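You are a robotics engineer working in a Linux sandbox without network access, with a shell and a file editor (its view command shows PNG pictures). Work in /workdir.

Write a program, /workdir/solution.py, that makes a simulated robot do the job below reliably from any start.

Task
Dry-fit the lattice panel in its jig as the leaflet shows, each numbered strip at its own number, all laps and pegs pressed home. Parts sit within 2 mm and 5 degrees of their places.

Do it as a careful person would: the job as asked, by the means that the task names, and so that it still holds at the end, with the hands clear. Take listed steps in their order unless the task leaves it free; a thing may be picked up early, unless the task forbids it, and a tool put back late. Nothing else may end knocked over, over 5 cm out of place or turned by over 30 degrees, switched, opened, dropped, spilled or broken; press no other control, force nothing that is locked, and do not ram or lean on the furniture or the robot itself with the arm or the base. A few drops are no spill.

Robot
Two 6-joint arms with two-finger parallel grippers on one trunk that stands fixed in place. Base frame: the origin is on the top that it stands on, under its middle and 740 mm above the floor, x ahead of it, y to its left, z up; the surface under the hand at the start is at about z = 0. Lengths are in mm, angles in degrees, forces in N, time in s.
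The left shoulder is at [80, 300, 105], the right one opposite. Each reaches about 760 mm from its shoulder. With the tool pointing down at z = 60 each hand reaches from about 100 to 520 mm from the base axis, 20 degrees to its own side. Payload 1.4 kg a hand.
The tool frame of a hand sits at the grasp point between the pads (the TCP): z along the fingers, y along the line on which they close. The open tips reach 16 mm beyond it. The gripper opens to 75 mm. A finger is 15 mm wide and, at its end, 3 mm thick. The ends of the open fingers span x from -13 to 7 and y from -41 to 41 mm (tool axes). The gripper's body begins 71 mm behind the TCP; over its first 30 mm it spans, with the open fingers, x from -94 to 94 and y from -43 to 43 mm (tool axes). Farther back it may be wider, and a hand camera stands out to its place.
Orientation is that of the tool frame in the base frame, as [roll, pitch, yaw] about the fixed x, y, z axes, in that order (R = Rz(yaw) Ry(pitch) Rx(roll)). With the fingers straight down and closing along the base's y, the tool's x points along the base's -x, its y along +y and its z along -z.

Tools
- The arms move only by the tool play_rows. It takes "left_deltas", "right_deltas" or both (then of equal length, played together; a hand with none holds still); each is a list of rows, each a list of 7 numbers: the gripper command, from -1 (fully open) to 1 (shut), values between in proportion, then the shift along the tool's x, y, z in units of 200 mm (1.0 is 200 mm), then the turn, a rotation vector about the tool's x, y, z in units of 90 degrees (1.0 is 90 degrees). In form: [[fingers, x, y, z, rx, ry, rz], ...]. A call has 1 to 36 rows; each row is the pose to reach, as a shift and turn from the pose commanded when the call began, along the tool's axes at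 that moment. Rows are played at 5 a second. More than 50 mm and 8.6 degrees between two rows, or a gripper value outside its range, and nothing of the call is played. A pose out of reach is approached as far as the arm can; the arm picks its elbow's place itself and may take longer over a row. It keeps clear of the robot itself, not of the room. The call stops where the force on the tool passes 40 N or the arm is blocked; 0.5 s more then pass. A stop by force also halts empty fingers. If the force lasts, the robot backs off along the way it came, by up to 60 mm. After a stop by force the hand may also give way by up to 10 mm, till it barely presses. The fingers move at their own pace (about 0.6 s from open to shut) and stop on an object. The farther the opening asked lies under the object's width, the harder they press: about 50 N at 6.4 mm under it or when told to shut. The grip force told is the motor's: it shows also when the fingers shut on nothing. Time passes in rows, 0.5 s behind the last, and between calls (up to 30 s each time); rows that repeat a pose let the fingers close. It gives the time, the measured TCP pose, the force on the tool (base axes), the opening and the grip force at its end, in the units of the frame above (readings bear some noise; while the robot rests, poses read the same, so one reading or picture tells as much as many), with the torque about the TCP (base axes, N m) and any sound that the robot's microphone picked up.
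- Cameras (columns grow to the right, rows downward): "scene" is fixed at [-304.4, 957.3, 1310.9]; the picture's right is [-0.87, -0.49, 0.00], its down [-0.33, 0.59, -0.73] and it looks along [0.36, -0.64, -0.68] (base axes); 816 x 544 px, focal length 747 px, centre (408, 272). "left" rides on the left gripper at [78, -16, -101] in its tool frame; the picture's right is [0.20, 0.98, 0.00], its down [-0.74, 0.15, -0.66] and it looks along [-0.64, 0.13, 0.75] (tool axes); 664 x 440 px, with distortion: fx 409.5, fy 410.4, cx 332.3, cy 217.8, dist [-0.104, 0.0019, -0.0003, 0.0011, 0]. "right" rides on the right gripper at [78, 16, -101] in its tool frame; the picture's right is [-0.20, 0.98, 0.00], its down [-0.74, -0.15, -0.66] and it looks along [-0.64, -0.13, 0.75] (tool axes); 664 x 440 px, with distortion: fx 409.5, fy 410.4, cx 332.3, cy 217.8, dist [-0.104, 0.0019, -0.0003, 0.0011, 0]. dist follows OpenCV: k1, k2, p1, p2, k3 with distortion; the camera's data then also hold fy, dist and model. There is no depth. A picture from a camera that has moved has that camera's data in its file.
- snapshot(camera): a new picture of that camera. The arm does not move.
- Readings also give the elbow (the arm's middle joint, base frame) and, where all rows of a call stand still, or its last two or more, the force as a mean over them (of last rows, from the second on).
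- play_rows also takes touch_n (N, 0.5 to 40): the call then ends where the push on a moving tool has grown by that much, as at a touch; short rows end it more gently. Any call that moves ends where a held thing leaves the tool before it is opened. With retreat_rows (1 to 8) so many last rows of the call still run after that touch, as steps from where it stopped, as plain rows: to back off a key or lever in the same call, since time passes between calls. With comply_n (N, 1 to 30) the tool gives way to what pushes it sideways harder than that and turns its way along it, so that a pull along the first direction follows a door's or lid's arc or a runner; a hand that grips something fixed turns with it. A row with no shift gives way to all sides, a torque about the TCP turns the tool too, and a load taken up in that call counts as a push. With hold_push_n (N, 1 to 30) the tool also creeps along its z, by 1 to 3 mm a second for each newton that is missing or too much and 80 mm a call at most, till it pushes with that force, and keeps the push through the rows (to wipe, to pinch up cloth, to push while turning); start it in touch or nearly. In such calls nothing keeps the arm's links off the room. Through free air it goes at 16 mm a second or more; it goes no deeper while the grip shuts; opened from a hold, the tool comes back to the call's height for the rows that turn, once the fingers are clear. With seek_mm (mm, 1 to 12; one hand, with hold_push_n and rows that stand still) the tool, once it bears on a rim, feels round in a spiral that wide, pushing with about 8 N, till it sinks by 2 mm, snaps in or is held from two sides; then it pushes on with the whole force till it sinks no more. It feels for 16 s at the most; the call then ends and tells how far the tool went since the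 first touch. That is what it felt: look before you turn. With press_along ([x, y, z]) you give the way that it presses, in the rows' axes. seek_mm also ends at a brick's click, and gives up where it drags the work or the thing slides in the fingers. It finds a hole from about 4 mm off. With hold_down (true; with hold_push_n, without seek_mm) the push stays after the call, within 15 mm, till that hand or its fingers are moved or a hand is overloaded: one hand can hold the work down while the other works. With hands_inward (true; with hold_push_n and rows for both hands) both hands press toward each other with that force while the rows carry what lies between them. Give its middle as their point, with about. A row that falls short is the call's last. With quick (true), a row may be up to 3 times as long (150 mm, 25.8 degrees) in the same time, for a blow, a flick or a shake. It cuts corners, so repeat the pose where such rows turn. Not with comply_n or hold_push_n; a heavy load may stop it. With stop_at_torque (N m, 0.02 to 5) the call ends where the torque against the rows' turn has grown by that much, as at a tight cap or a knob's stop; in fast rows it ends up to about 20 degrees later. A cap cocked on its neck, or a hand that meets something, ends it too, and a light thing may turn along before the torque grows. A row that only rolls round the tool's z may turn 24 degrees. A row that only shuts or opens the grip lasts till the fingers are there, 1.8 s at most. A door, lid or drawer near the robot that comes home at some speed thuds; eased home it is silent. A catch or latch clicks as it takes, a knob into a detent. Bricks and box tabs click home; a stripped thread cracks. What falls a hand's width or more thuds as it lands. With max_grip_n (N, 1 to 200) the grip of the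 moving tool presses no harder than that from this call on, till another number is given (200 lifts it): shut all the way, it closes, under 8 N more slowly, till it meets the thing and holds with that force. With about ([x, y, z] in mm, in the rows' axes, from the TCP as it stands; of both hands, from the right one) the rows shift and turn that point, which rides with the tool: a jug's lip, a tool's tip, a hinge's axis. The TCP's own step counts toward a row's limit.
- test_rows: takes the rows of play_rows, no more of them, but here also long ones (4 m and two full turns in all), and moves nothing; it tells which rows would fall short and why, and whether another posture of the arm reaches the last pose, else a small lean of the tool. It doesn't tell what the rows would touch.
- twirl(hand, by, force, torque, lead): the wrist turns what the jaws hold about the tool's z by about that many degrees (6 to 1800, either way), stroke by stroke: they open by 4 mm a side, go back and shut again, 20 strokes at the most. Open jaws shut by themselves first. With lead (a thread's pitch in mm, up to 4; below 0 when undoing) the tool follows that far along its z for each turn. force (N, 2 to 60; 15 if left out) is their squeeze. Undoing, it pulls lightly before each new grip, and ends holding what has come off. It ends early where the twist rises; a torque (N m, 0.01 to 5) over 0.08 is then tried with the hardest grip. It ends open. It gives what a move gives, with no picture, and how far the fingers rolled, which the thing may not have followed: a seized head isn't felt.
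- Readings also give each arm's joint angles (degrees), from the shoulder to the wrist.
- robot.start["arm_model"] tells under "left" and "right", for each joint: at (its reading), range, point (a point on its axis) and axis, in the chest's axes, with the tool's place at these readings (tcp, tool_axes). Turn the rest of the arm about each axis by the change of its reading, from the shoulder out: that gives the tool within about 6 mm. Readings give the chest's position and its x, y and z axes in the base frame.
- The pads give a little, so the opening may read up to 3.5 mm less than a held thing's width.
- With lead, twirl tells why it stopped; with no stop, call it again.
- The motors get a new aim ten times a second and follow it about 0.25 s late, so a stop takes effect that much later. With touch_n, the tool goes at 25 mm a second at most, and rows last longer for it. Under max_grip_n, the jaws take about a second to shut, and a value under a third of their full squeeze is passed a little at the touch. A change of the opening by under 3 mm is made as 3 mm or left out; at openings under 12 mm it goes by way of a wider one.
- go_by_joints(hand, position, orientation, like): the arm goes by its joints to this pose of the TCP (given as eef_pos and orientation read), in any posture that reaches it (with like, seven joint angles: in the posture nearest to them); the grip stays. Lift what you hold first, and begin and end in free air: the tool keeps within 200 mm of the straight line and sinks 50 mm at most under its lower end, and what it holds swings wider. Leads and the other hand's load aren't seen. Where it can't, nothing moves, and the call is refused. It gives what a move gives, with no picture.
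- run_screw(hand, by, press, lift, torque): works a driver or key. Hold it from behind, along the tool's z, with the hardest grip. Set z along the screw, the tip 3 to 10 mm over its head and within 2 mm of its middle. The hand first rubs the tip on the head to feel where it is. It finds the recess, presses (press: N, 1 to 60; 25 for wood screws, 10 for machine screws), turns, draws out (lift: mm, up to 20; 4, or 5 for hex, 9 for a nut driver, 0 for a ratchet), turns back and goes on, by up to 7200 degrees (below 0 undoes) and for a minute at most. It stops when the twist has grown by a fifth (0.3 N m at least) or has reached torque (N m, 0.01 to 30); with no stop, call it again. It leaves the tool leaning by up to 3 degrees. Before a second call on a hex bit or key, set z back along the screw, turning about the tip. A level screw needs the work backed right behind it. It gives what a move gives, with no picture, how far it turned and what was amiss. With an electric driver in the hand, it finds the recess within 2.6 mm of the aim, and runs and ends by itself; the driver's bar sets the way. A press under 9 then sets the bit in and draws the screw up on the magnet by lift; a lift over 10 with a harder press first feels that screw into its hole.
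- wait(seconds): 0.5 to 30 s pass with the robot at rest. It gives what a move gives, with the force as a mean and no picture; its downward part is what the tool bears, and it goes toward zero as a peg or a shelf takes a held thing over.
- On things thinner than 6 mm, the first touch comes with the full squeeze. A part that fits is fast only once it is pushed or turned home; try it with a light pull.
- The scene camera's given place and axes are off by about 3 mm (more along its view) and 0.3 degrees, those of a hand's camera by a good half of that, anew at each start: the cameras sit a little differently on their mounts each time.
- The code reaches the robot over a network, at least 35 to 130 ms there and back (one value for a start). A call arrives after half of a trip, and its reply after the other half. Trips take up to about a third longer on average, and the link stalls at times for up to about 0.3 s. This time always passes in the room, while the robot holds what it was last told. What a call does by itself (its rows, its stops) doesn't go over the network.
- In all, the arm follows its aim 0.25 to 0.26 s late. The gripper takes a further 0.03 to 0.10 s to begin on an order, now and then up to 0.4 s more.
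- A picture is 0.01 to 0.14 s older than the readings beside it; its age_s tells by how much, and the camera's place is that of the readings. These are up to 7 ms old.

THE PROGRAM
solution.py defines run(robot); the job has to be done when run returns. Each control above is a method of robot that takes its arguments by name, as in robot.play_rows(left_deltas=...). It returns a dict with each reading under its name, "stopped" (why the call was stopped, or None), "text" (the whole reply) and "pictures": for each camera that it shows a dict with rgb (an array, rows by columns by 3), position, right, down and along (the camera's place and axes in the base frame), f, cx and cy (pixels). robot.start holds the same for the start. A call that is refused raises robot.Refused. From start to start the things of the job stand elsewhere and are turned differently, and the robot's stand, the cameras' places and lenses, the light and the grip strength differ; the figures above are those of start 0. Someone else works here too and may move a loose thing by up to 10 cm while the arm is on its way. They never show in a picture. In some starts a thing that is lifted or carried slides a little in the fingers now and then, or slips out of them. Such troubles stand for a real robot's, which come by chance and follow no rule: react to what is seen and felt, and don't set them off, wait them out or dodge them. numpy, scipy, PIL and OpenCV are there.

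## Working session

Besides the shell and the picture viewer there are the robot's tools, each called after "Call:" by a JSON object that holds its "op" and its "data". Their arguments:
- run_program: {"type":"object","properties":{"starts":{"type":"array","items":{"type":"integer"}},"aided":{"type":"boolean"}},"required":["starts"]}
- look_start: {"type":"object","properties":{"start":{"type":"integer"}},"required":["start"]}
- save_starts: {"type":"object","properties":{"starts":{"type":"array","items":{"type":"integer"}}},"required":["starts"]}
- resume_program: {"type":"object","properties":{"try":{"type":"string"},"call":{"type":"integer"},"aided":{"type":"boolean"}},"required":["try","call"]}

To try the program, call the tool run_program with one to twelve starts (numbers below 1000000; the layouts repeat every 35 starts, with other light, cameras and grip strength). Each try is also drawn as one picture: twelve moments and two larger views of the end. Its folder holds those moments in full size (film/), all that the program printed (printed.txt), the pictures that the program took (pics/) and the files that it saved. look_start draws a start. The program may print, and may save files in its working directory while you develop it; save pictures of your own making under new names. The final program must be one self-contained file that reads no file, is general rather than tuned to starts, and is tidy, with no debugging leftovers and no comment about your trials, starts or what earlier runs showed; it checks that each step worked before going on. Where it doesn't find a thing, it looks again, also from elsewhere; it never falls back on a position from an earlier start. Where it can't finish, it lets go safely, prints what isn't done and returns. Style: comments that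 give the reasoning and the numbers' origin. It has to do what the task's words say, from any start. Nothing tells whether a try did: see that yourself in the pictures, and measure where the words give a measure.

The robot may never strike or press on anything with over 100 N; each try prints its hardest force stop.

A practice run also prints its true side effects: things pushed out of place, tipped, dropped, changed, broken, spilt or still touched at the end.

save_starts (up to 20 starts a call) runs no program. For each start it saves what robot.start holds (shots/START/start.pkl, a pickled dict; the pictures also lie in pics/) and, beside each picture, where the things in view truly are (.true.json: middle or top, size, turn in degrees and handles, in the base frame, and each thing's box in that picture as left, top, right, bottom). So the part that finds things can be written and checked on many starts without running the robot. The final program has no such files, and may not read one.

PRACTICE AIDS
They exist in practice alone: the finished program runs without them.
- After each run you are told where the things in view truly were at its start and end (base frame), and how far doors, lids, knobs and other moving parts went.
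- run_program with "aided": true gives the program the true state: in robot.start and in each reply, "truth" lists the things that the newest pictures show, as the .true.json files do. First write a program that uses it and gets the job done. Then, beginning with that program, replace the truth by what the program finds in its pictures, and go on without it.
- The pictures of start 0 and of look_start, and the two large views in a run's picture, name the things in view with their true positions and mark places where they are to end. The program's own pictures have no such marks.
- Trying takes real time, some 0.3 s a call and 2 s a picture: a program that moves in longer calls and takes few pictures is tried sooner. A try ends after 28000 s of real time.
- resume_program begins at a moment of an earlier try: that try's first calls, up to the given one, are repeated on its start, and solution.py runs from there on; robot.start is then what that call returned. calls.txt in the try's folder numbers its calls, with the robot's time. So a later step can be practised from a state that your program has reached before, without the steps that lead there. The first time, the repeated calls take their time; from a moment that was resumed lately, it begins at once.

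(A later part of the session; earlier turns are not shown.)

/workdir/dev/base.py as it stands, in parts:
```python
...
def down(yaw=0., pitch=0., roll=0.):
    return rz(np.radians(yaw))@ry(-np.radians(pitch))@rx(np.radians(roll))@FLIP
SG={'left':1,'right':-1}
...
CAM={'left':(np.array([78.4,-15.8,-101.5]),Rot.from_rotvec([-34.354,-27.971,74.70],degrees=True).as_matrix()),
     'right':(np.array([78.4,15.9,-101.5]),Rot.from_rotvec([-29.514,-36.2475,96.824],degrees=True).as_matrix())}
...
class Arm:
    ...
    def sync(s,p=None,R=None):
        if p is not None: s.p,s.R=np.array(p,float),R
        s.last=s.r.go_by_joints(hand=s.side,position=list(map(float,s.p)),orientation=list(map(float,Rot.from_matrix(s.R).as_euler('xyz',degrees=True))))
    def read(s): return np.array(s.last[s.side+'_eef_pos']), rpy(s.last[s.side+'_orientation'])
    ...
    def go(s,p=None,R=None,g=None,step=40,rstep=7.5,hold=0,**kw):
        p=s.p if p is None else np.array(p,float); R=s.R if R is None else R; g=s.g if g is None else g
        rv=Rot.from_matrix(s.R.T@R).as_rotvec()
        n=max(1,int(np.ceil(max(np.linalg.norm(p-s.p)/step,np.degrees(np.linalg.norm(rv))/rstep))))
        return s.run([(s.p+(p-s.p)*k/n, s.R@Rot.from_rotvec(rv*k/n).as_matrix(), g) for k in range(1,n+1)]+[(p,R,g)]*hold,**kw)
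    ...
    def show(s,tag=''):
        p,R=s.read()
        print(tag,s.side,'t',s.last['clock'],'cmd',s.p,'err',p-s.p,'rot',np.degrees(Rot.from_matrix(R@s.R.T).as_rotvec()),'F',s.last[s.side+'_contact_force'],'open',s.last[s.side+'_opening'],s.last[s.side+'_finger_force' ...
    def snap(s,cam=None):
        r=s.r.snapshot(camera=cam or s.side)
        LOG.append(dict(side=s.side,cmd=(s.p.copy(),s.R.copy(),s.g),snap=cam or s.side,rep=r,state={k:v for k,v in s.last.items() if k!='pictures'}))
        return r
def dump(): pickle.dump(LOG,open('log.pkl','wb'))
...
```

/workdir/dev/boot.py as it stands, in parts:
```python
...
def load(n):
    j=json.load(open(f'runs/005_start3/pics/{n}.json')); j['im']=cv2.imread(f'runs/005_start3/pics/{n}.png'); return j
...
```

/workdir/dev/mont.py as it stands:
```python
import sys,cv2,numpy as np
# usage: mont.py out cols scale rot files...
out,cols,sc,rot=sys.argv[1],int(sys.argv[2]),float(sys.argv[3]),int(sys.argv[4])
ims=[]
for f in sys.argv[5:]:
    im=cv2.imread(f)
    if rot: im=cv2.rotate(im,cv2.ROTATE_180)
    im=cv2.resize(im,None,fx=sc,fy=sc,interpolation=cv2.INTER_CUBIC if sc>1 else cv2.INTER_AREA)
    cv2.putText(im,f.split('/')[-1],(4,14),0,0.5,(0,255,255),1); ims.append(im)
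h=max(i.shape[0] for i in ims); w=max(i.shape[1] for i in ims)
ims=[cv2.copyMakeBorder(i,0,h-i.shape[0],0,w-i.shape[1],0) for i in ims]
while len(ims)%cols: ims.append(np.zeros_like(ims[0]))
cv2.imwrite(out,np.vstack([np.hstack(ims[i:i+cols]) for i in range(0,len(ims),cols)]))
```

View /workdir/tmp/a.png

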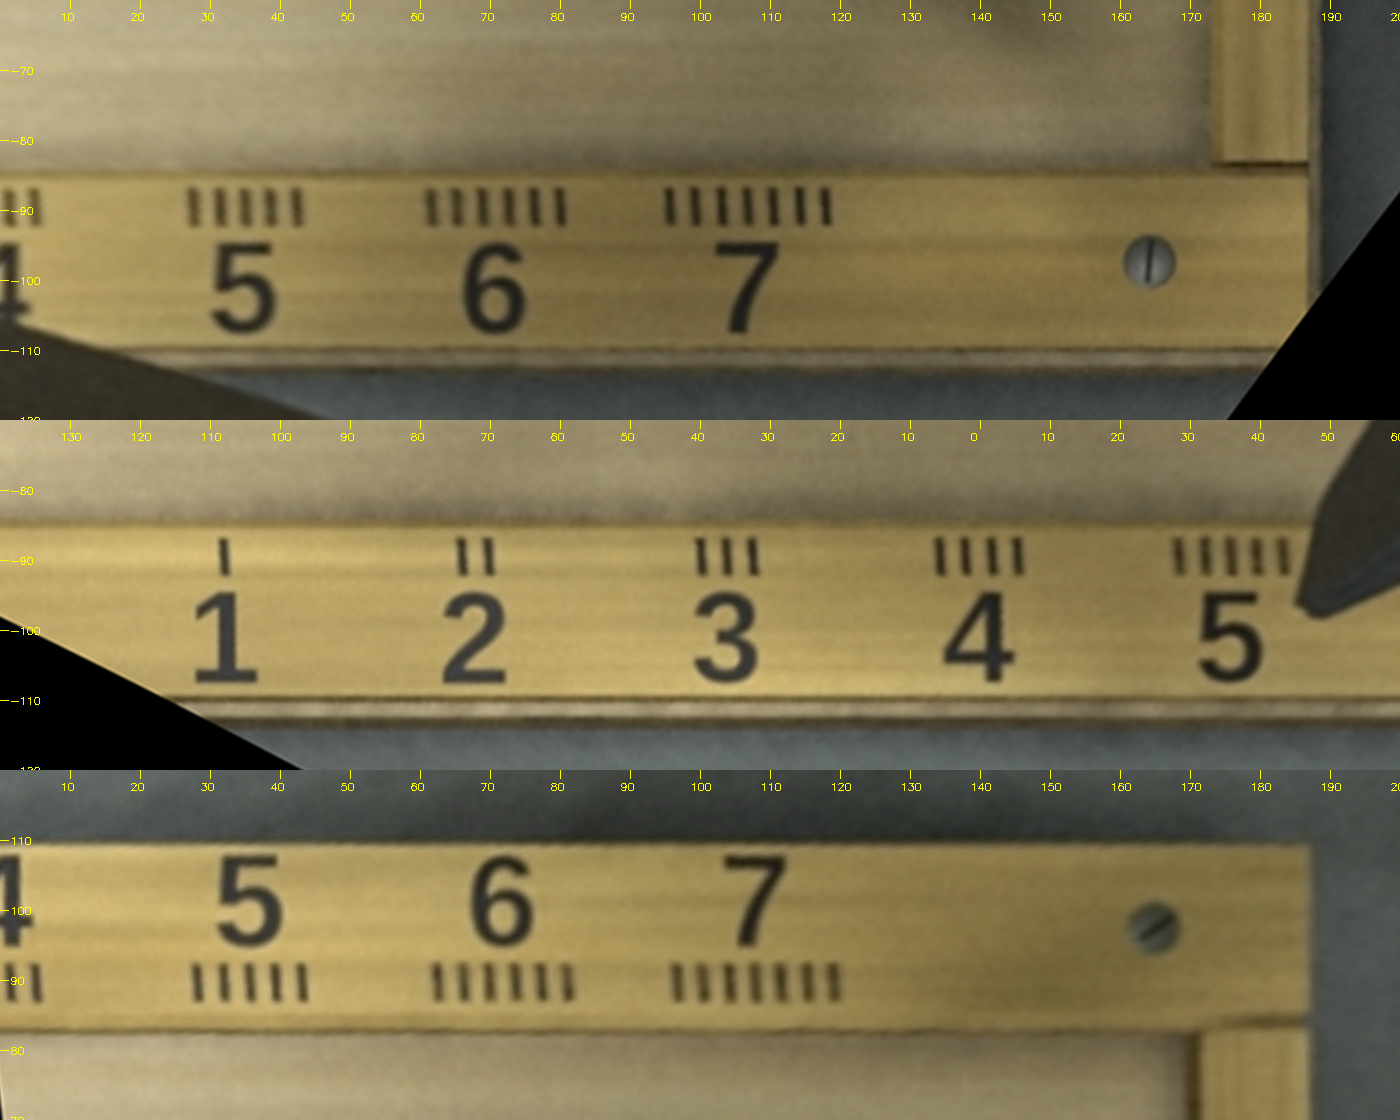

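```bash
cd /workdir
cat > dev/vis0.py <<'EOF'
import numpy as np, cv2
from scipy.spatial.transform import Rotation
from scipy.spatial import ConvexHull
def pose(p=(0,0,0),R=None):
    T=np.eye(4); T[:3,3]=p
    if R is not None: T[:3,:3]=R
    return T
def inv(T): return pose(-T[:3,:3].T@T[:3,3],T[:3,:3].T)
def apply(T,X): return np.asarray(X,float)@T[:3,:3].T+T[:3,3]
def twist(x): return pose(x[:3],cv2.Rodrigues(np.asarray(x[3:],float))[0])
def untwist(T): return np.r_[T[:3,3],Rotation.from_matrix(T[:3,:3]).as_rotvec()]
BENCH,PINE,PLY,WOOD,DOWEL,INK,STEEL,HOLE,BLACK=range(9)
RGB=np.array([(100,106,104),(180,155,88),(185,168,130),(135,90,68),(160,118,80),(60,56,50),(125,125,118),(45,32,25),(50,50,48)],float)
TONE=np.log(RGB+10)
WHITEN=np.array([[.5/3,.5/3,.5/3],[1,-1,0],[0,1,-1]])
class Shape:
    def __init__(s): s.pieces=[]; s.edges=[]; s._done=False
    def hull(s,V,mat):
        V=np.asarray(V,float); E=np.unique(ConvexHull(V).equations.round(6),axis=0); s.pieces.append((V,E,mat))
    def line(s,a,b,step=4.,mark=-1,tag=0):
        a,b=np.array(a,float),np.array(b,float); L=np.linalg.norm(b-a); n=max(1,int(round(L/step)))
        for k in range(n): s.edges.append(np.r_[a+(b-a)*(k+.5)/n,(b-a)/L,mark,tag])
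    def prism(s,P,z0,z1,mat,step=4.):
        s.hull([(x,y,z) for x,y in P for z in(z0,z1)],mat)
        for a,b in zip(P,np.roll(P,-1,0)):
            s.line((*a,z1),(*b,z1),step); s.line((*a,z0),(*b,z0),step); s.line((*a,z0),(*a,z1),step)
    def box(s,x0,x1,y0,y1,z0,z1,mat,step=4.): s.prism(np.array([(x0,y0),(x1,y0),(x1,y1),(x0,y1)]),z0,z1,mat,step)
    def patch(s,P,z,mat,step=3.):
        for a,b in zip(P,np.roll(P,-1,0)): s.line((*a,z),(*b,z),step,mat)
    def done(s):
        s.edges=np.array(s.edges).reshape(-1,8); s.V=np.vstack([p[0] for p in s.pieces]); return s
def circle(x,y,r,n=12):
    a=np.arange(n)*2*np.pi/n; return np.c_[x+r*np.cos(a)/np.cos(np.pi/n),y+r*np.sin(a)/np.cos(np.pi/n)]
def rect(x0,x1,y0,y1): return np.array([(x0,y0),(x1,y0),(x1,y1),(x0,y1)],float)
def between(lo,hi,cuts,w):
    e=[lo]+[c+s*w/2 for c in cuts for s in(-1,1)]+[hi]; return list(zip(e[::2],e[1::2]))
class View:
    def __init__(s,pic):
        s.rgb=pic['rgb'].astype('f4'); s.f=pic['f']; s.fy=pic.get('fy',s.f); s.c=np.array([pic['cx'],pic['cy']]); s.k=np.array(pic.get('dist',np.zeros(5)))
        s.read=pose(pic['position'],Rotation.from_matrix(np.array([pic['right'],pic['down'],pic['along']]).T).as_matrix())
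    def pixel(s,xy):
        x,y=xy[...,0],xy[...,1]; r=np.minimum(x*x+y*y,2.5); k=1+s.k[0]*r+s.k[1]*r*r
        return np.stack([s.f*(x*k+2*s.k[2]*x*y+s.k[3]*(r+2*x*x)),s.fy*(y*k+s.k[2]*(r+2*y*y)+2*s.k[3]*x*y)],-1)+s.c
    def inside(s,xy,m=3):
        uv=s.pixel(xy); h,w=s.rgb.shape[:2]
        return (uv[...,0]>=m)&(uv[...,0]<=w-1-m)&(uv[...,1]>=m)&(uv[...,1]<=h-1-m)
    def sample(s,xy):
        uv=s.pixel(xy).astype('f4'); return cv2.remap(s.rgb,uv[...,0],uv[...,1],cv2.INTER_CUBIC,borderMode=cv2.BORDER_REPLICATE).clip(0,255)
def cast(cam,things,xy,shrink=0.):
    """things: list of (shape, world pose); returns depth, material, upness"""
    rays=np.c_[xy,np.ones(len(xy))]; dz=rays@cam[2,:3]
    depth=np.where(dz<-1e-3,-(cam[2,3]+shrink)/np.minimum(dz,-1e-3),1e5); mat=np.full(len(xy),BENCH); up=np.ones(len(xy))
    C=inv(cam); X,Y=xy[:,0].copy(),xy[:,1].copy()
    for shape,T in things:
        M=C@T; o=inv(M)[:3,3]
        def near(V,x,y):
            V=apply(M,V)
            if V[:,2].max()<5: return np.zeros(len(x),bool)
            q=V[:,:2]/np.maximum(V[:,2:],1); lo,hi=q.min(0),q.max(0)
            return (x>=lo[0])&(x<=hi[0])&(y>=lo[1])&(y<=hi[1])
        sub=np.flatnonzero(near(shape.V,X,Y))
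        if not len(sub): continue
        x,y,r=X[sub],Y[sub],rays[sub]@M[:3,:3]
        for V,E,m in shape.pieces:
            j=np.flatnonzero(near(V,x,y))
            if not len(j): continue
            den=E[:,:3]@r[j].T; t=-(E[:,:3]@o+E[:,3]+shrink)[:,None]/np.where(np.abs(den)<1e-9,1e-9,den)
            tin=np.where(den<=-1e-9,t,-1e9); face=tin.argmax(0); tin=tin.max(0); tout=np.where(den>-1e-9,t,1e9).min(0)
            i=sub[j]; hit=(tin<tout)&(tin>0)&(tin<depth[i]); i=i[hit]
            depth[i]=tin[hit]; mat[i]=m; up[i]=E[face[hit],:3]@T[2,:3]
    return depth,mat,up
def tone(mat,up): return TONE[mat]+(0.5*(np.clip(up,0,1)-1))[...,None]
def expect(view,cam,group,others,limit=900):
    """edge samples of group that should show, with the colour step across each"""
    E=[]
    for k,(shape,T) in enumerate(group):
        e=shape.edges; E.append(np.c_[apply(T,e[:,:3]),e[:,3:6]@T[:3,:3].T,e[:,6],np.full(len(e),k),np.arange(len(e))])
    E=np.vstack(E); P=apply(inv(cam),E[:,:3]); ok=P[:,2]>30; E,P=E[ok],P[ok]
    xy=P[:,:2]/P[:,2:]; D=E[:,3:6]@cam[:3,:3]; d=D[:,:2]-xy*D[:,2:]; L=np.linalg.norm(d,axis=1)
    ok=view.inside(xy,4)&(L>.25); E,P,xy,d=E[ok],P[ok],xy[ok],d[ok]/L[ok,None]
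    things=group+others
    ok=cast(cam,things,xy,.15)[0]>P[:,2]; E,P,xy,d=E[ok],P[ok],xy[ok],d[ok]
    n=np.c_[-d[:,1],d[:,0]]
    offs=np.array([-2.6,-.7,.7,2.6])/view.f
    depth,mat,up=[a.reshape(-1,4) for a in cast(cam,things,(xy[:,None]+offs[:,None]*n[:,None]).reshape(-1,2))]
    c=tone(mat,up); mark=E[:,6].astype(int); m=mark>=0
    c[m,:2]=TONE[mark[m]][:,None]
    size=lambda v: np.linalg.norm(v@WHITEN.T,axis=-1)
    step=c[:,2]-c[:,1]
    ok=(size(step)>.12)&(size(c[:,0]-c[:,1])<.08)&(size(c[:,3]-c[:,2])<.08)&(depth.min(1)>P[:,2]-12)
    i=np.flatnonzero(ok)
    if len(i)>limit: i=i[np.linspace(0,len(i)-1,limit).astype(int)]
    return dict(X=E[i,:3],P=P[i],xy=xy[i],d=d[i],n=n[i],step=step[i],thing=E[i,7].astype(int),idx=E[i,8].astype(int),mat=mat[i,1:3],up=up[i,1:3],mark=mark[i])
def measure(view,e,reach):
    k=np.arange(-reach-2,reach+3)
    q=e['xy'][:,None]+k[:,None]*e['n'][:,None]/view.f
    I=sum(view.sample(q+t*e['d'][:,None]/view.f) for t in(-1,0,1))/3
    D=I[:,2:]-I[:,:-2]; M=(I[:,2:]+I[:,:-2])/2+10
    u=e['step']@WHITEN.T; size=np.linalg.norm(u,axis=1); u/=size[:,None]
    G=(D/M)@WHITEN.T; g=np.einsum('nkc,nc->nk',G,u)
    agree=np.clip(g/(np.linalg.norm(G,axis=2)+1e-3),0,1)
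    peak=(g[:,1:-1]>=g[:,:-2])&(g[:,1:-1]>g[:,2:])&view.inside(q[:,2:-2],2)
    score=peak*np.clip((g[:,1:-1]-.02)/(.3*size[:,None]),0,1)*agree[:,1:-1]**3
    w=(u@WHITEN)[:,None]/M[:,1:-1]
    a,b,c=[(D[:,i:D.shape[1]-2+i]*w).sum(2) for i in range(3)]
    at=k[2:-2]+np.clip((c-a)/(2*np.maximum(2*b-a-c,1e-4)),-1,1)
    return score,at,G[:,1:-1]
def jacobian(view,cam,e,frame):
    g=np.c_[e['n'],-(e['n']*e['xy']).sum(1)]*view.f/e['P'][:,2:]
    g=g@cam[:3,:3].T@frame[:3,:3]; X=apply(inv(frame),e['X'])
    return np.c_[g,np.cross(X,g)]
def fit(view,cam,group,others,frame,cov,reach=16,rng=np.random.default_rng(0),tries=1500):
    """rigid motion x of group (twist in frame) that fits the picture"""
    info0=np.linalg.inv(cov); x=np.zeros(6); A=info0; res=None
    for rnd,rc in enumerate((reach,4,3)):
        F=frame@twist(x); move=F@inv(frame)
        e=expect(view,cam,[(s,move@T) for s,T in group],others)
        if len(e['X'])<10: return None
        score,at,G=measure(view,e,rc); J=jacobian(view,cam,e,F); N=len(J); rows=np.arange(N)
        noise=max(1.,N/40)*.25
        top=np.argsort(-score,axis=1)[:,:4]; S=np.take_along_axis(score,top,1); U=np.take_along_axis(at,top,1)
        H=np.zeros((1,6)); sigmas=(1.5,1,.7,.7)
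        if rnd==0 and reach>4:
            H=rng.multivariate_normal(np.zeros(6),cov,tries); H[0]=0
            k=np.arange(-rc-8,rc+9); soft=(S[...,None]*np.exp(-(U[...,None]-k)**2/(2*3.**2))).max(1)
            val=soft[rows,np.clip(np.rint(H@J.T).astype(int)+rc+8,0,len(k)-1)].sum(1)
            H=H[np.argsort(-val)[:24]]; sigmas=(4,3,3,2,2,1.5,1.5,1,1,.7)
        for sg in sigmas:
            r=U[None]-(H@J.T)[...,None]; W=S*np.exp(-r*r/(2*sg*sg)); b=W.argmax(2)[...,None]
            W=np.take_along_axis(W,b,2)[...,0]; r=np.take_along_axis(r,b,2)[...,0]
            A=(J.T[None]*W[:,None])@J/noise+info0
            H=H+np.linalg.solve(A,((W*r)@J/noise-(x+H)@info0)[...,None])[...,0]
        val=W.sum(1)-noise*np.einsum('hi,ij,hj->h',x+H,info0,x+H)*2; b=val.argmax()
        x=untwist(twist(x)@twist(H[b])); res=dict(x=x,info=A[b]-info0,share=W[b].mean(),n=N,e=e,W=W[b],r=r[b],J=J,G=G,score=score,at=at)
    return res
def draw(view,cam,res,scale=2):
    im=cv2.resize(view.rgb[...,::-1].astype('u1'),None,fx=scale,fy=scale,interpolation=cv2.INTER_CUBIC)
    for rs in res if isinstance(res,list) else [res]:
        if rs is None: continue
        for p,w in zip(view.pixel(rs['e']['xy']),rs['W']):
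            cv2.circle(im,tuple(np.rint(((p+.5)*scale-.5)*16).astype(int)),18,(0,255,0) if w>.4 else (0,200,255) if w>.1 else (255,0,255),-1,cv2.LINE_AA,4)
    return cv2.rotate(im,cv2.ROTATE_180)
EOF
cat > dev/fing.py <<'EOF'
import cv2,numpy as np,glob
for side in('left','right'):
    ims=np.array([cv2.imread(f) for f in sorted(glob.glob(f'runs/005_start3/pics/*_{side}.png'))]).astype('f4')
    m=ims.mean(0); m=(m/160).clip(0,1)**.8*255
    o=cv2.resize(m.astype('u1'),None,fx=2,fy=2,interpolation=cv2.INTER_CUBIC)[300:]
    for u in range(0,664,50): cv2.line(o,(u*2,0),(u*2,8),(0,0,255)); cv2.putText(o,str(u),(u*2,20),0,.4,(0,0,255))
    for v in range(150,440,25): cv2.line(o,(0,v*2-300),(8,v*2-300),(0,0,255)); cv2.putText(o,str(v),(10,v*2-296),0,.4,(0,0,255))
    globals()[side]=o
cv2.imwrite('tmp/a.png',np.vstack([left,right]))
EOF
cat > dev/e3.py <<'EOF'
def run(robot):
    L=Arm(robot,'left'); R=Arm(robot,'right')
    for A in (R,L):
        A.sync(A.p+[0,0,5],A.R)
        A.go([400,A.p[1],125],down())
        A.go([330,SG[A.side]*60,70],down(-SG[A.side]*10)) if A is R else A.go([300,470,100],down(0))
        for g in (-1,-.5,0,.5,.8,1):
            A.go(g=g,hold=4); A.show(); A.snap()
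        A.go(g=-1)
    dump()
EOF
sed -i 's/A.go(\[330,SG\[A.side\]\*60,70\],down(-SG\[A.side\]\*10)) if A is R else A.go(\[300,470,100\],down(0))/A.go([220,-185,70],down(0)) if A is R else A.go([300,330,100],down(0))/' dev/e3.py
cat dev/base.py dev/e3.py > solution.py
```

```text
(no output)
```

Call:
{"op": "run_program", "data": {"starts": [2]}}

```text
start 2: the program ran to its end; ended at 30 s after 32 calls; force stops 0; side effects: none; picture: runs/006_start2/film.png
truly, at the start (base frame, mm): frame stile middle [250.0, -419.0, 8.0], turned 1.0 degrees; frame rail middle [316.0, -583.0, 8.0], turned 27.0 degrees; frame stile middle [372.0, -472.0, 8.0], turned 0.0 degrees; frame rail middle [567.0, -577.0, 8.0], turned -131.0 degrees; numbered cross strip middle [128.0, 120.0, 9.0], turned -46.0 degrees; numbered cross strip middle [253.0, 105.0, 16.0], turned -90.0 degrees; numbered cross strip middle [294.0, 105.0, 16.0], turned -90.0 degrees; numbered cross strip middle [335.0, 105.0, 16.0], turned -90.0 degrees; numbered cross strip middle [376.0, 105.0, 16.0], turned -90.0 degrees; numbered cross strip middle [417.0, 105.0, 16.0], turned -90.0 degrees; numbered cross strip middle [458.0, 105.0, 16.0], turned -90.0 degrees; long notched strip middle [461.0, -185.0, 16.0], turned -90.0 degrees; long notched strip middle [499.0, -185.0, 16.0], turned -90.0 degrees; corner peg middle [267.0, 220.0, 23.0], turned -90.0 degrees; corner peg middle [312.0, 220.0, 23.0], turned -90.0 degrees; corner peg middle [357.0, 220.0, 23.0], turned -90.0 degrees
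truly, at the end (base frame, mm): frame stile middle [250.0, -419.0, 8.0], turned 1.0 degrees; frame rail middle [316.0, -583.0, 8.0], turned 27.0 degrees; frame stile middle [372.0, -472.0, 8.0], turned 0.0 degrees; frame rail middle [567.0, -577.0, 8.0], turned -131.0 degrees; numbered cross strip middle [128.0, 120.0, 9.0], turned -46.0 degrees; numbered cross strip middle [253.0, 105.0, 16.0], turned -90.0 degrees; numbered cross strip middle [294.0, 105.0, 16.0], turned -90.0 degrees; numbered cross strip middle [335.0, 105.0, 16.0], turned -90.0 degrees; numbered cross strip middle [376.0, 105.0, 16.0], turned -90.0 degrees; numbered cross strip middle [417.0, 105.0, 16.0], turned -90.0 degrees; numbered cross strip middle [458.0, 105.0, 16.0], turned -90.0 degrees; long notched strip middle [461.0, -185.0, 16.0], turned -90.0 degrees; long notched strip middle [499.0, -185.0, 16.0], turned -90.0 degrees; corner peg middle [267.0, 220.0, 23.0], turned -90.0 degrees; corner peg middle [312.0, 220.0, 23.0], turned -90.0 degrees; corner peg middle [357.0, 220.0, 23.0], turned -90.0 degrees
 right t 4.9 cmd [ 220. -185.   70.] err [-1.9  2.8 -0.7] rot [ 0.4  0.6 -0.1] F [1.3, 0.6, 0.2] open 75.0 0.0 None
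 right t 6.7 cmd [ 220. -185.   70.] err [-1.7  2.7 -1. ] rot [ 0.4  0.6 -0.2] F [1.5, 0.5, 0.3] open 56.0 0.1 None
 right t 8.5 cmd [ 220. -185.   70.] err [-1.2  3.1 -0.6] rot [ 0.5  0.3 -0.3] F [-0.1, 0.4, -0.3] open 38.0 0.0 None
 right t 10.4 cmd [ 220. -185.   70.] err [-1.3  2.9 -0.6] rot [ 0.6  0.3 -0. ] F [0.9, 1.1, 0.8] open 19.0 0.0 None
 right t 12.2 cmd [ 220. -185.   70.] err [-1.4  3.2 -0.6] rot [ 0.6  0.3 -0.1] F [0.7, 0.2, 0.3] open 8.0 0.0 None
 right t 14.0 cmd [ 220. -185.   70.] err [-1.2  2.9 -0.6] rot [ 0.6  0.3 -0.1] F [0.0, -0.4, 1.0] open 0.0 45.2 None
 left t 19.5 cmd [300. 330. 100.] err [ 0.6 -2.1 -1.9] rot [-0.2  0.4 -0.1] F [0.7, -0.1, 0.4] open 75.0 0.0 None
 left t 21.6 cmd [300. 330. 100.] err [-0.6 -1.9 -2.2] rot [-0.2  0.3 -0.1] F [0.9, 0.9, 0.5] open 56.0 0.0 None
 left t 23.4 cmd [300. 330. 100.] err [-0.6 -1.6 -2.1] rot [-0.2  0.3  0. ] F [1.2, 0.0, 1.4] open 38.0 0.0 None
 left t 25.2 cmd [300. 330. 100.] err [-0.6 -1.8 -2.1] rot [-0.2  0.3  0. ] F [1.4, -1.4, 0.6] open 19.0 0.1 None
 left t 27.0 cmd [300. 330. 100.] err [-0.6 -1.4 -2. ] rot [-0.2  0.3 -0.1] F [0.6, 0.7, -0.2] open 8.0 0.0 None
 left t 28.7 cmd [300. 330. 100.] err [-0.6 -1.4 -2. ] rot [-0.2  0.3 -0.1] F [1.5, -0.8, 1.2] open 0.0 44.7 None
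```

```bash
cd /workdir; python3 - <<'EOF'
import cv2,numpy as np,glob
fs=sorted(glob.glob('runs/006_start2/pics/*_right.png')); print(fs)
out=[]
for f in (fs[1],fs[3],fs[5]):
    m=cv2.imread(f).astype('f4'); m=(m/150).clip(0,1)**.7*255
    o=cv2.resize(m.astype('u1'),None,fx=2,fy=2,interpolation=cv2.INTER_CUBIC)[240:]
    out.append(o)
cv2.imwrite('tmp/a.png',np.vstack(out))
EOF
```

```text
['runs/006_start2/pics/000_right.png', 'runs/006_start2/pics/005_right.png', 'runs/006_start2/pics/008_right.png', 'runs/006_start2/pics/010_right.png', 'runs/006_start2/pics/012_right.png', 'runs/006_start2/pics/015_right.png', 'runs/006_start2/pics/017_right.png']
```

View /workdir/tmp/a.png

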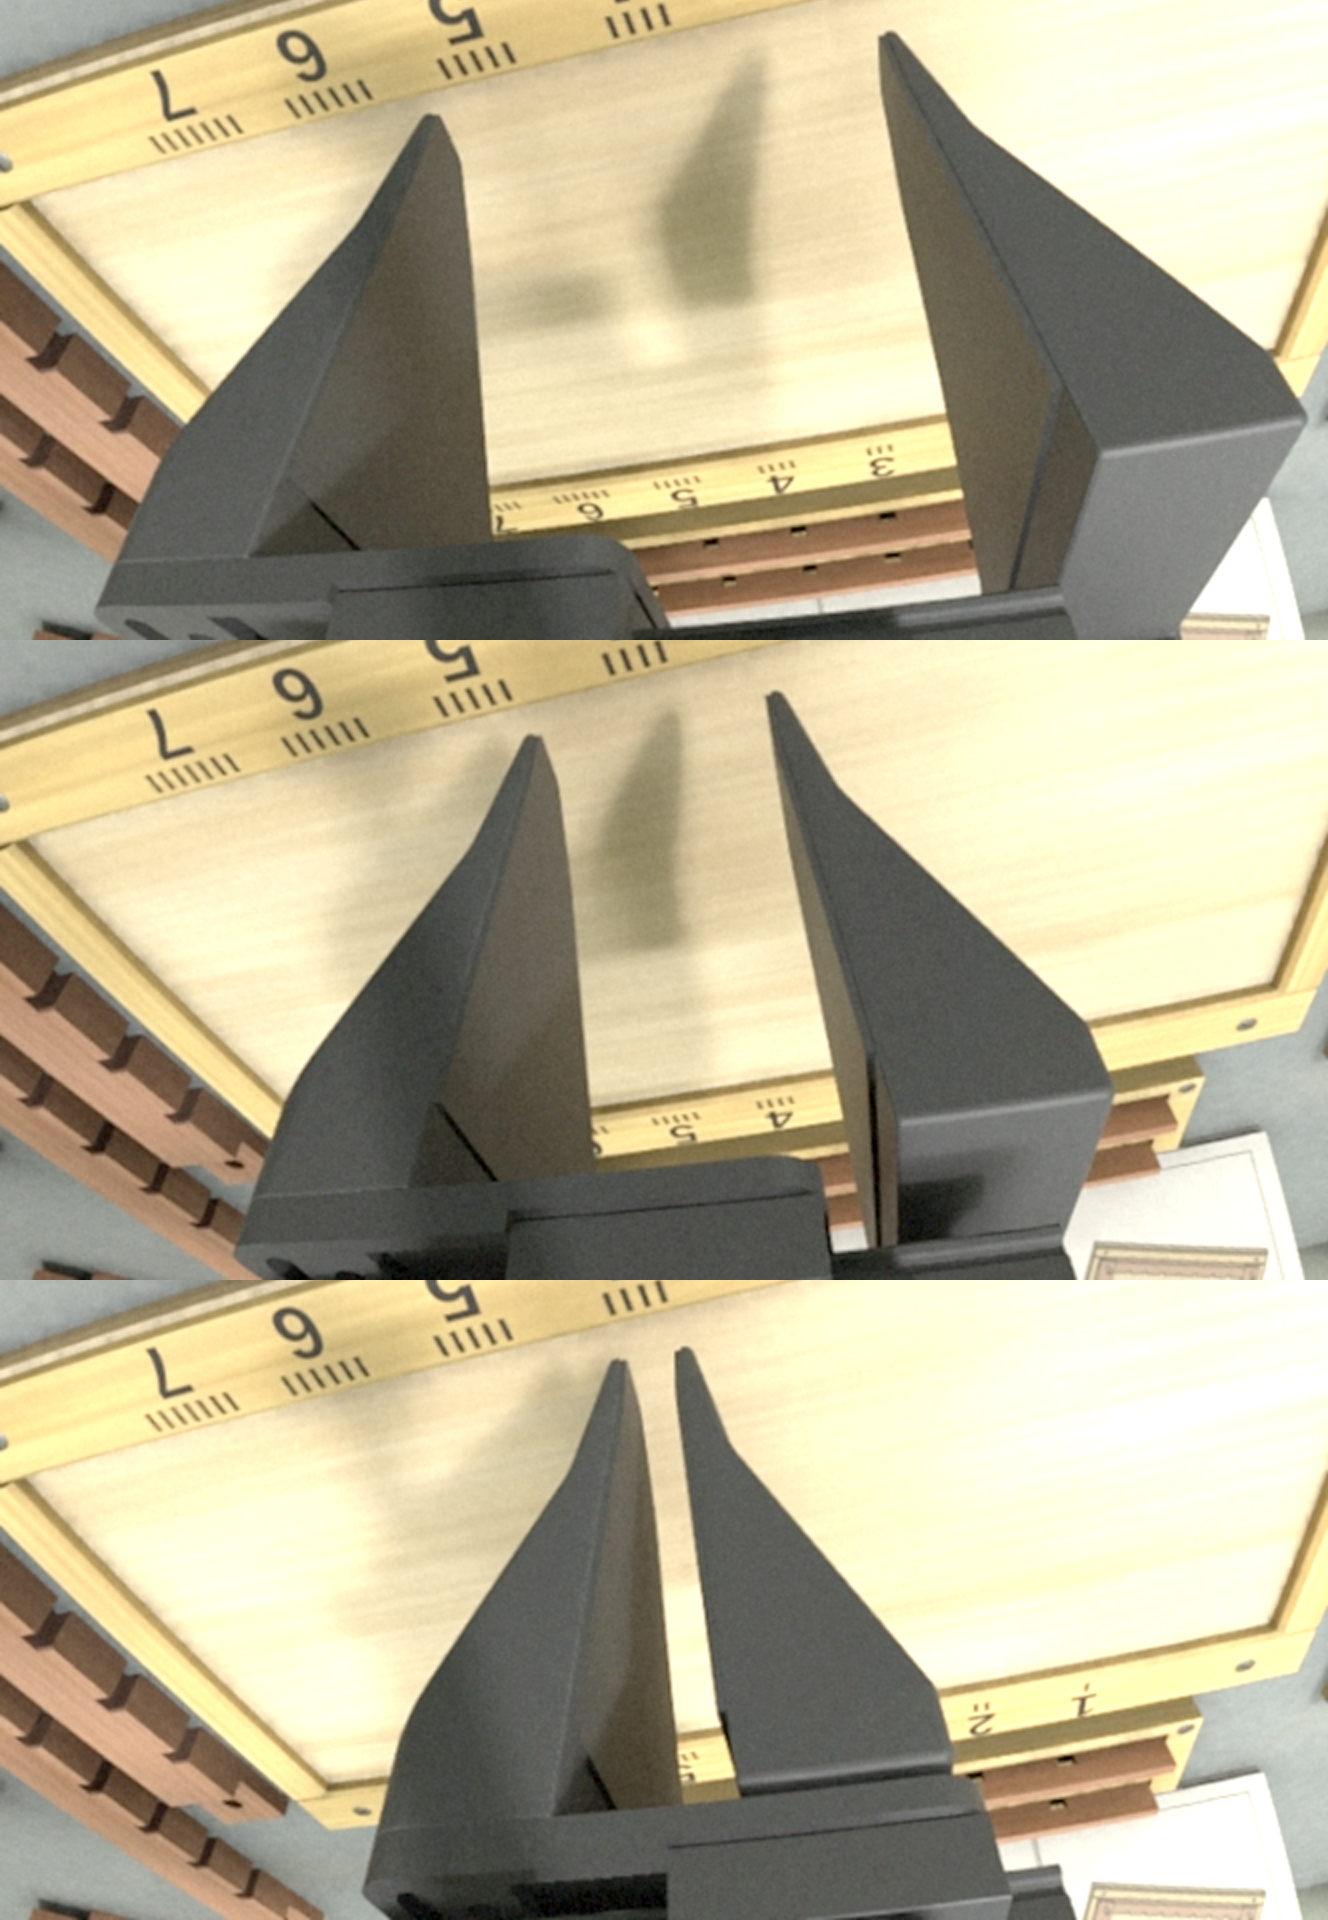

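```bash
cd /workdir; cat > dev/tri.py <<'EOF'
exec(open('dev/base.py').read())
from scipy.optimize import least_squares
K=np.array([[409.5,0,332.3],[0,410.4,217.8],[0,0,1]]); DIST=np.array([-0.104,0.0019,-0.0003,0.0011,0])
c,Rc=CAM['right']
def ray(X,Y,k):
    uv=np.array([[[X/2-.25,(Y-640*k+240)/2-.25]]]); xy=cv2.undistortPoints(uv,K,DIST)[0,0]; return Rc@np.r_[xy,1]
P={'A tip in':[(440,116),(541,738),(626,1362)],'A tip out':[(425,116),(527,737),(613,1361)],'A back':[(461,160),(558,787),(640,1413)],'A knee':[(362,222),(473,848),(570,1474)],
'A shoulder':[(178,435),(297,1082),(412,1712)],'A root':[(122,562),(258,1197),(381,1830)],'A inroot':[(250,556),(410,1187),(553,1815)],'A carr':[(96,612),(235,1253),(364,1892)],'A carr in':[(620,541),(815,1162),(968,1778)],
'B tip in':[(879,40),(766,697),(676,1353)],'B tip out':[(895,34),(781,692),(692,1349)],'B knee':[(972,125),(838,787),(733,1447)],'B shoulder':[(1265,350),(1087,1022),(938,1692)],'B root':[(1307,415),(1113,1092),(953,1760)],'B inroot':[(1100,452),(900,1120),(741,1785)]}
op=[75,37.5,7.5]
for n,o in P.items():
    s=-1 if n[0]=='A' else 1; A=[];b=[]
    for k,(X,Y) in enumerate(o):
        d=ray(X,Y,k); d/=np.linalg.norm(d); M=np.eye(3)-np.outer(d,d); A.append(M); b.append(M@(c-[0,s*op[k]/2,0]))
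    x,r,_,_=np.linalg.lstsq(np.vstack(A),np.concatenate(b),rcond=None); print(n,x,np.sqrt(r))
# silhouette points on the pad plane
for n,s,k,pts in [('A back',-1,0,[(440,116),(461,160),(475,340),(493,535)]),('A front',-1,0,[(432,117),(340,330),(288,475),(250,556)]),('B back',1,0,[(879,40),(882,80),(930,330),(982,592)]),('B front',1,0,[(884,37),(980,235),(1058,378),(1100,452)])]:
    print(n,[ (c+ray(X,Y,k)*(s*37.5-c[1])/ray(X,Y,k)[1]).round(1)[[0,2]] for X,Y in pts])
EOF
python3 dev/tri.py
```

```text
A tip in [ 4.93 -2.35 15.5 ] [0.11]
A tip out [ 6.64 -4.1  13.78] [0.09]
A back [-5.71 -2.41 15.52] [0.54]
A knee [  3.86 -10.32  -9.72] [0.64]
A shoulder [  2.84 -27.01 -47.17] [1.94]
A root [  4.07 -26.08 -63.51] [0.07]
A inroot [  6.66  -6.3  -64.63] [0.1]
A carr [  4.76 -25.99 -70.08] [0.28]
A carr in [  3.38  33.41 -63.96] [0.52]
B tip in [ 5.13 -1.09 15.18] [0.31]
B tip out [ 5.31  1.59 15.58] [0.19]
B knee [  4.76   6.72 -10.64] [0.42]
B shoulder [  4.72  25.07 -53.89] [0.9]
B root [  6.    24.41 -62.44] [0.64]
B inroot [  5.97   4.52 -62.47] [0.53]
A back [array([ 8. , 10.6]), array([-1.8, 10.8]), array([-21.1, -14.1]), array([-40.6, -39.3])]
A front [array([9.9, 7.7]), array([ 12.7, -39.6]), array([ 12.8, -59. ]), array([ 14.2, -68.5])]
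B back [array([ 0.8, 21.6]), array([-6.7, 20.4]), array([-32.3, -15.6]), array([-49.8, -52.1])]
B front [array([ 4.3, 16.7]), array([ 10.6, -36.9]), array([ 16. , -60.2]), array([ 18.5, -69. ])]
```

```bash
cd /workdir; cat > dev/geo0.py <<'EOF'
exec(open('dev/base.py').read()); exec(open('dev/vis0.py').read())
G0=dict(ox=109.5,oy=187,ix=83.5,iy=173.5,fz=8,tz=13,sx=97.5,sy=164.5,sr=3.6,t0=87,t1=92,tp=3.75,tw=1.3,pitch=36,
 lx=170,ly=0,lw=35,ll=156,lz=14,lsw=8,lsl=149.5,lp=19, cx=25,cy=290,cw=139,cl=66,cz=14,csw=8,csl=59.5,cp=41, px=24.5,py=405,pw=84,pl=17,pz=18,
 nw=6.6,nd=7,hr=4.2,hx=157,lap=141,rlap=51,rhx=67,snw=6.6,snd=9,lnw=6.6,lnd=9,rp=18,pr=4,sp=36)
def jig_shape(g):
    s=Shape(); s.box(-g['ox'],g['ox'],-g['oy'],g['oy'],0,g['fz'],PLY,6)
    for k in(-1,1):
        s.box(*sorted((k*g['ix'],k*g['ox'])),-g['oy'],g['oy'],g['fz'],g['tz'],PINE,6)
        s.box(-g['ix'],g['ix'],*sorted((k*g['iy'],k*g['oy'])),g['fz'],g['tz'],PINE)
        for j in(-1,1): s.patch(circle(k*g['sx'],j*g['sy'],g['sr']),g['tz'],STEEL)
        for n in range(1,8):
            for b in range(n):
                y=(4-n)*g['pitch']+(b-(n-1)/2)*g['tp']; s.patch(rect(*sorted((k*g['t0'],k*g['t1'])),y-g['tw']/2,y+g['tw']/2),g['tz'],INK,6)
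    return s.done()
def rack(x,y,w,l,z,slots,sw,sl):
    s=Shape(); s.box(x-w,x+w,y-l,y+l,0,7,PINE,6)
    for a,b in between(-w,w,slots,sw): s.box(x+a,x+b,y-sl,y+sl,7,z,PINE,6)
    s.box(x-w,x+w,y-l,y-sl,7,z,PINE,6); s.box(x-w,x+w,y+sl,y+l,7,z,PINE,6)
    return s.done()
def lrack(g): return rack(g['lx'],g['ly'],g['lw'],g['ll'],g['lz'],[-g['lp'],g['lp']],g['lsw'],g['lsl'])
def crack(g): return rack(g['cx'],g['cy'],g['cw'],g['cl'],g['cz'],[k*g['cp'] for k in range(-3,4)],g['csw'],g['csl'])
def pblock(g):
    s=Shape(); s.box(g['px']-g['pw'],g['px']+g['pw'],g['py']-g['pl'],g['py']+g['pl'],0,g['pz'],PINE); return s.done()
def frame_bar(L,lap,hx,cuts,up,g):
    s=Shape(); y=16-g['nd']
    s.box(-lap,lap,-16,y,0,16,WOOD)
    for a,b in between(-lap,lap,cuts,g['nw']): s.box(a,b,y,16,0,16,WOOD,3.2)
    for k in(-1,1):
        s.box(*sorted((k*lap,k*L/2)),-16,16,*((8,16) if up else (0,8)),WOOD,3.1); s.patch(circle(k*hx,0,g['hr']),16 if up else 8,HOLE)
    return s.done()
def stile(g): return frame_bar(g.get('SL',346),g['lap'],g['hx'],[k*g['sp'] for k in range(-3,4)],False,g)
def rail(g): return frame_bar(166,g['rlap'],g['rhx'],[-g['rp'],g['rp']],True,g)
def cross(g):
    s=Shape(); s.box(-57.5,57.5,-3,3,0,18-g['snd'],WOOD)
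    for a,b in between(-57.5,57.5,[-g['rp'],g['rp']],g['snw']): s.box(a,b,-3,3,18-g['snd'],18,WOOD,3.1)
    return s.done()
def longs(g):
    s=Shape(); s.box(-147.5,147.5,-3,3,g['lnd'],18,WOOD)
    for a,b in between(-147.5,147.5,[k*g['sp'] for k in range(-3,4)],g['lnw']): s.box(a,b,-3,3,0,g['lnd'],WOOD,3.1)
    return s.done()
def peg(g):
    s=Shape(); s.prism(circle(0,0,g['pr']),0,35,DOWEL); return s.done()
def gripper(op,m=2.):
    s=Shape()
    for k in(-1,1):
        ring=lambda z,x0,t: [(x,k*(op/2+y),z) for x in(x0-m,5.5+m) for y in(-m,t+m)]
        s.hull(ring(16+m,-6,2.7)+ring(-10,-22,8.5),BLACK); s.hull(ring(-10,-22,8.5)+ring(-52,-48,26.5)+ring(-75,-48,26.5),BLACK)
    s.hull([(x,y-op/2,z) for x in(-40,7) for y in(-28,38) for z in(-61,-75)],BLACK)
    s.hull([(x,y,z) for x in(-90,3) for y in(-70,70) for z in(-68,-90)],BLACK)
    return s.done()
MOUNT={k:pose(*v) for k,v in CAM.items()}
EOF
cat > dev/geo1.py <<'EOF'
exec(open('dev/geo0.py').read())
import time
L=[e for e in pickle.load(open('runs/005_start3/log.pkl','rb')) if 'snap' in e]
J=pose([310,15,0]); jig=jig_shape(G0); grip=gripper(75)
out=[];ims=[]
for i,e in enumerate(L):
    side=e['side']; v=View(e['rep']['pictures'][side]); cam=inv(J)@v.read; t=time.time()
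    cov=np.diag([6,6,6,.04,.04,.04])**2
    for rc in(60,12):
        r=fit(v,cam,[(jig,np.eye(4))],[(grip,cam@inv(MOUNT[side]))],cam,cov,rc,tries=6000)
        if r is None: break
        cam=cam@inv(twist(r['x'])); cov=np.diag([3,3,3,.015,.015,.015])**2
    if r is None: print(i,None); out.append(None); continue
    d=J@cam; print(i,side,r['n'],round(r['share'],2),(d[:3,3]-v.read[:3,3]),np.degrees(untwist(d@inv(v.read))[3:]),round(time.time()-t,2))
    out.append((cam,r['share'],r['n']))
    if i in(0,4,7,33): ims.append(draw(v,None,r,1.3))
pickle.dump(out,open('tmp/cams.pkl','wb'))
cv2.imwrite('tmp/a.png',np.vstack([np.hstack(ims[:2]),np.hstack(ims[2:])]))
EOF
python3 dev/geo1.py
```

```text
0 right 367 0.35 [-4.79 -5.46 -1.77] [1.28 0.81 3.13] 0.11
1 right 482 0.35 [  7.96   1.73 -11.78] [1.26 3.24 2.41] 0.1
2 right 271 0.24 [ 6.33  7.21 -4.86] [-0.67  0.9   1.91] 0.06
3 right 594 0.33 [ 4.51 -0.87  2.25] [-0.43  3.14  2.33] 0.15
4 right 372 0.39 [ 6.17 -4.43 -8.56] [1.8  2.25 2.61] 0.07
5 right 497 0.43 [ 7.45 -6.47 -1.83] [1.1  2.22 2.55] 0.11
6 right 340 0.37 [ 8.46 -5.16 -4.03] [0.59 3.14 3.2 ] 0.06
7 right 367 0.34 [ 4.74 -6.36 -1.82] [0.76 2.48 2.31] 0.07
8 right 379 0.34 [-2.81 -6.63 -1.86] [1.53 1.65 3.24] 0.07
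9 right 287 0.37 [  2.18 -12.67  -5.24] [1.94 1.37 2.98] 0.05
10 right 469 0.37 [  5.49   1.17 -11.19] [1.58 2.34 2.33] 0.09
11 right 327 0.43 [ 4.67  1.71 -3.67] [-1.46  3.05  2.69] 0.06
12 right 576 0.37 [ 7.02  1.94 -9.  ] [1.84 2.24 2.65] 0.11
13 right 844 0.49 [  5.78   1.17 -11.26] [2.11 1.76 3.26] 0.17
14 right 336 0.39 [ 6.19  0.02 -9.67] [0.37 2.72 3.04] 0.08
15 right 127 0.59 [-1.3   4.51 -7.97] [-2.77  0.95  2.21] 0.04
16 right 241 0.4 [ 7.66  2.87 -7.79] [0.55 1.8  3.13] 0.05
17 right 467 0.36 [  6.93  -0.43 -11.21] [2.18 1.75 2.71] 0.09
18 right 184 0.28 [ 1.04 -4.91  8.14] [ 2.17 -1.28  2.29] 0.05
19 right 811 0.41 [ 5.2 -4.2 -3.5] [0.   1.56 3.36] 0.16
20 right 485 0.42 [ 2.99 -4.06 -1.68] [1.29 1.88 3.19] 0.1
21 right 146 0.58 [-5.35 -9.41 -5.5 ] [3.34 1.52 2.82] 0.03
22 right 251 0.58 [-4.98 -1.84 -0.95] [1.42 0.23 1.61] 0.06
23 right 99 0.62 [-6.54 -8.76 -7.9 ] [ 3.5  -0.12  3.82] 0.02
24 right 49 0.57 [-2.96 -0.91 -1.25] [0.96 0.63 2.88] 0.02
25 None
26 right 247 0.33 [ 4.11  3.46 -0.43] [1.33 0.22 1.6 ] 0.05
27 right 61 0.59 [ 2.41 -2.62 -0.29] [2.44 1.43 3.17] 0.02
28 None
29 None
30 left 544 0.36 [ -7.99 -11.41  -5.4 ] [ 0.15 -2.28  2.43] 0.12
31 left 223 0.49 [ 1.2  -5.25 -8.73] [ 1.68 -0.95  1.75] 0.04
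32 left 220 0.38 [-6.91 -9.2  -0.64] [ 0.61 -2.41  1.28] 0.05
33 left 432 0.36 [-7.33 -0.66  4.5 ] [ 1.41 -2.19  1.86] 0.1
34 left 510 0.31 [-7.92 -1.41 -4.24] [-0.27 -1.93  2.18] 0.1
35 left 398 0.35 [-6.93 -3.6  -4.85] [ 0.84 -2.31  1.27] 0.09
36 left 581 0.33 [-8.85 -2.96 -5.04] [-0.52 -2.43  2.02] 0.11
37 left 353 0.51 [-4.89 -4.03 -2.44] [ 1.32 -1.86  1.16] 0.07
38 left 666 0.27 [ -2.62  -2.15 -10.75] [-0.99 -2.99  1.33] 0.13
39 left 245 0.53 [  1.69  -3.26 -16.87] [ 1.44 -2.01  1.8 ] 0.05
40 left 221 0.54 [  1.91   3.1  -16.68] [ 0.17 -2.75  1.62] 0.05
41 left 185 0.42 [ 5.28 -4.37 -0.27] [1.01 1.44 1.97] 0.04
42 left 190 0.51 [ 0.6  -3.48 -8.48] [ 1.42 -0.57  1.72] 0.05
43 left 403 0.3 [-5.18 -1.27 -1.43] [-0.59 -1.89  1.76] 0.07
44 left 523 0.31 [-3.5  -7.25 -4.34] [-0.47 -2.21  1.27] 0.1
45 left 99 0.4 [-0.14 -0.7  -8.34] [ 0.66 -1.47  1.68] 0.03
46 left 268 0.4 [ 8.8  -2.19 -6.07] [0.63 0.86 1.78] 0.06
47 left 462 0.27 [-7.18 -1.78 -4.34] [-0.14 -2.01  1.92] 0.09
48 left 184 0.49 [ 4.13 -8.9  -8.97] [ 1.94 -0.84  2.07] 0.04
49 left 334 0.39 [ 0.63 -8.63 -6.61] [ 0.52 -2.37  1.76] 0.07
50 left 424 0.31 [-8.98 -3.57 -5.97] [ 0.41 -2.76  1.94] 0.09
51 left 452 0.31 [-6.75 -0.8  -3.24] [ 0.01 -2.08  1.5 ] 0.09
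52 None
53 left 14 0.49 [ 0.77 -1.85  4.65] [3.57 1.08 1.57] 0.01
54 left 71 0.47 [-1.42 -0.69 -9.35] [ 0.79 -1.9   0.8 ] 0.03
55 left 231 0.53 [-1.75  6.23 -5.72] [ 0.85 -0.14  1.73] 0.05
56 left 198 0.58 [ 6.54  0.31 -1.88] [1.43 1.26 1.05] 0.04
57 left 95 0.55 [-2.43 -2.17 -5.69] [ 1.67 -1.96  1.46] 0.03
58 None
59 left 25 0.46 [ 1.41  3.99 -0.91] [ 1.59 -0.39  0.86] 0.02
60 left 60 0.2 [-0.17 -1.15  3.  ] [-0.5  -3.89 -4.07] 0.02
61 None
```

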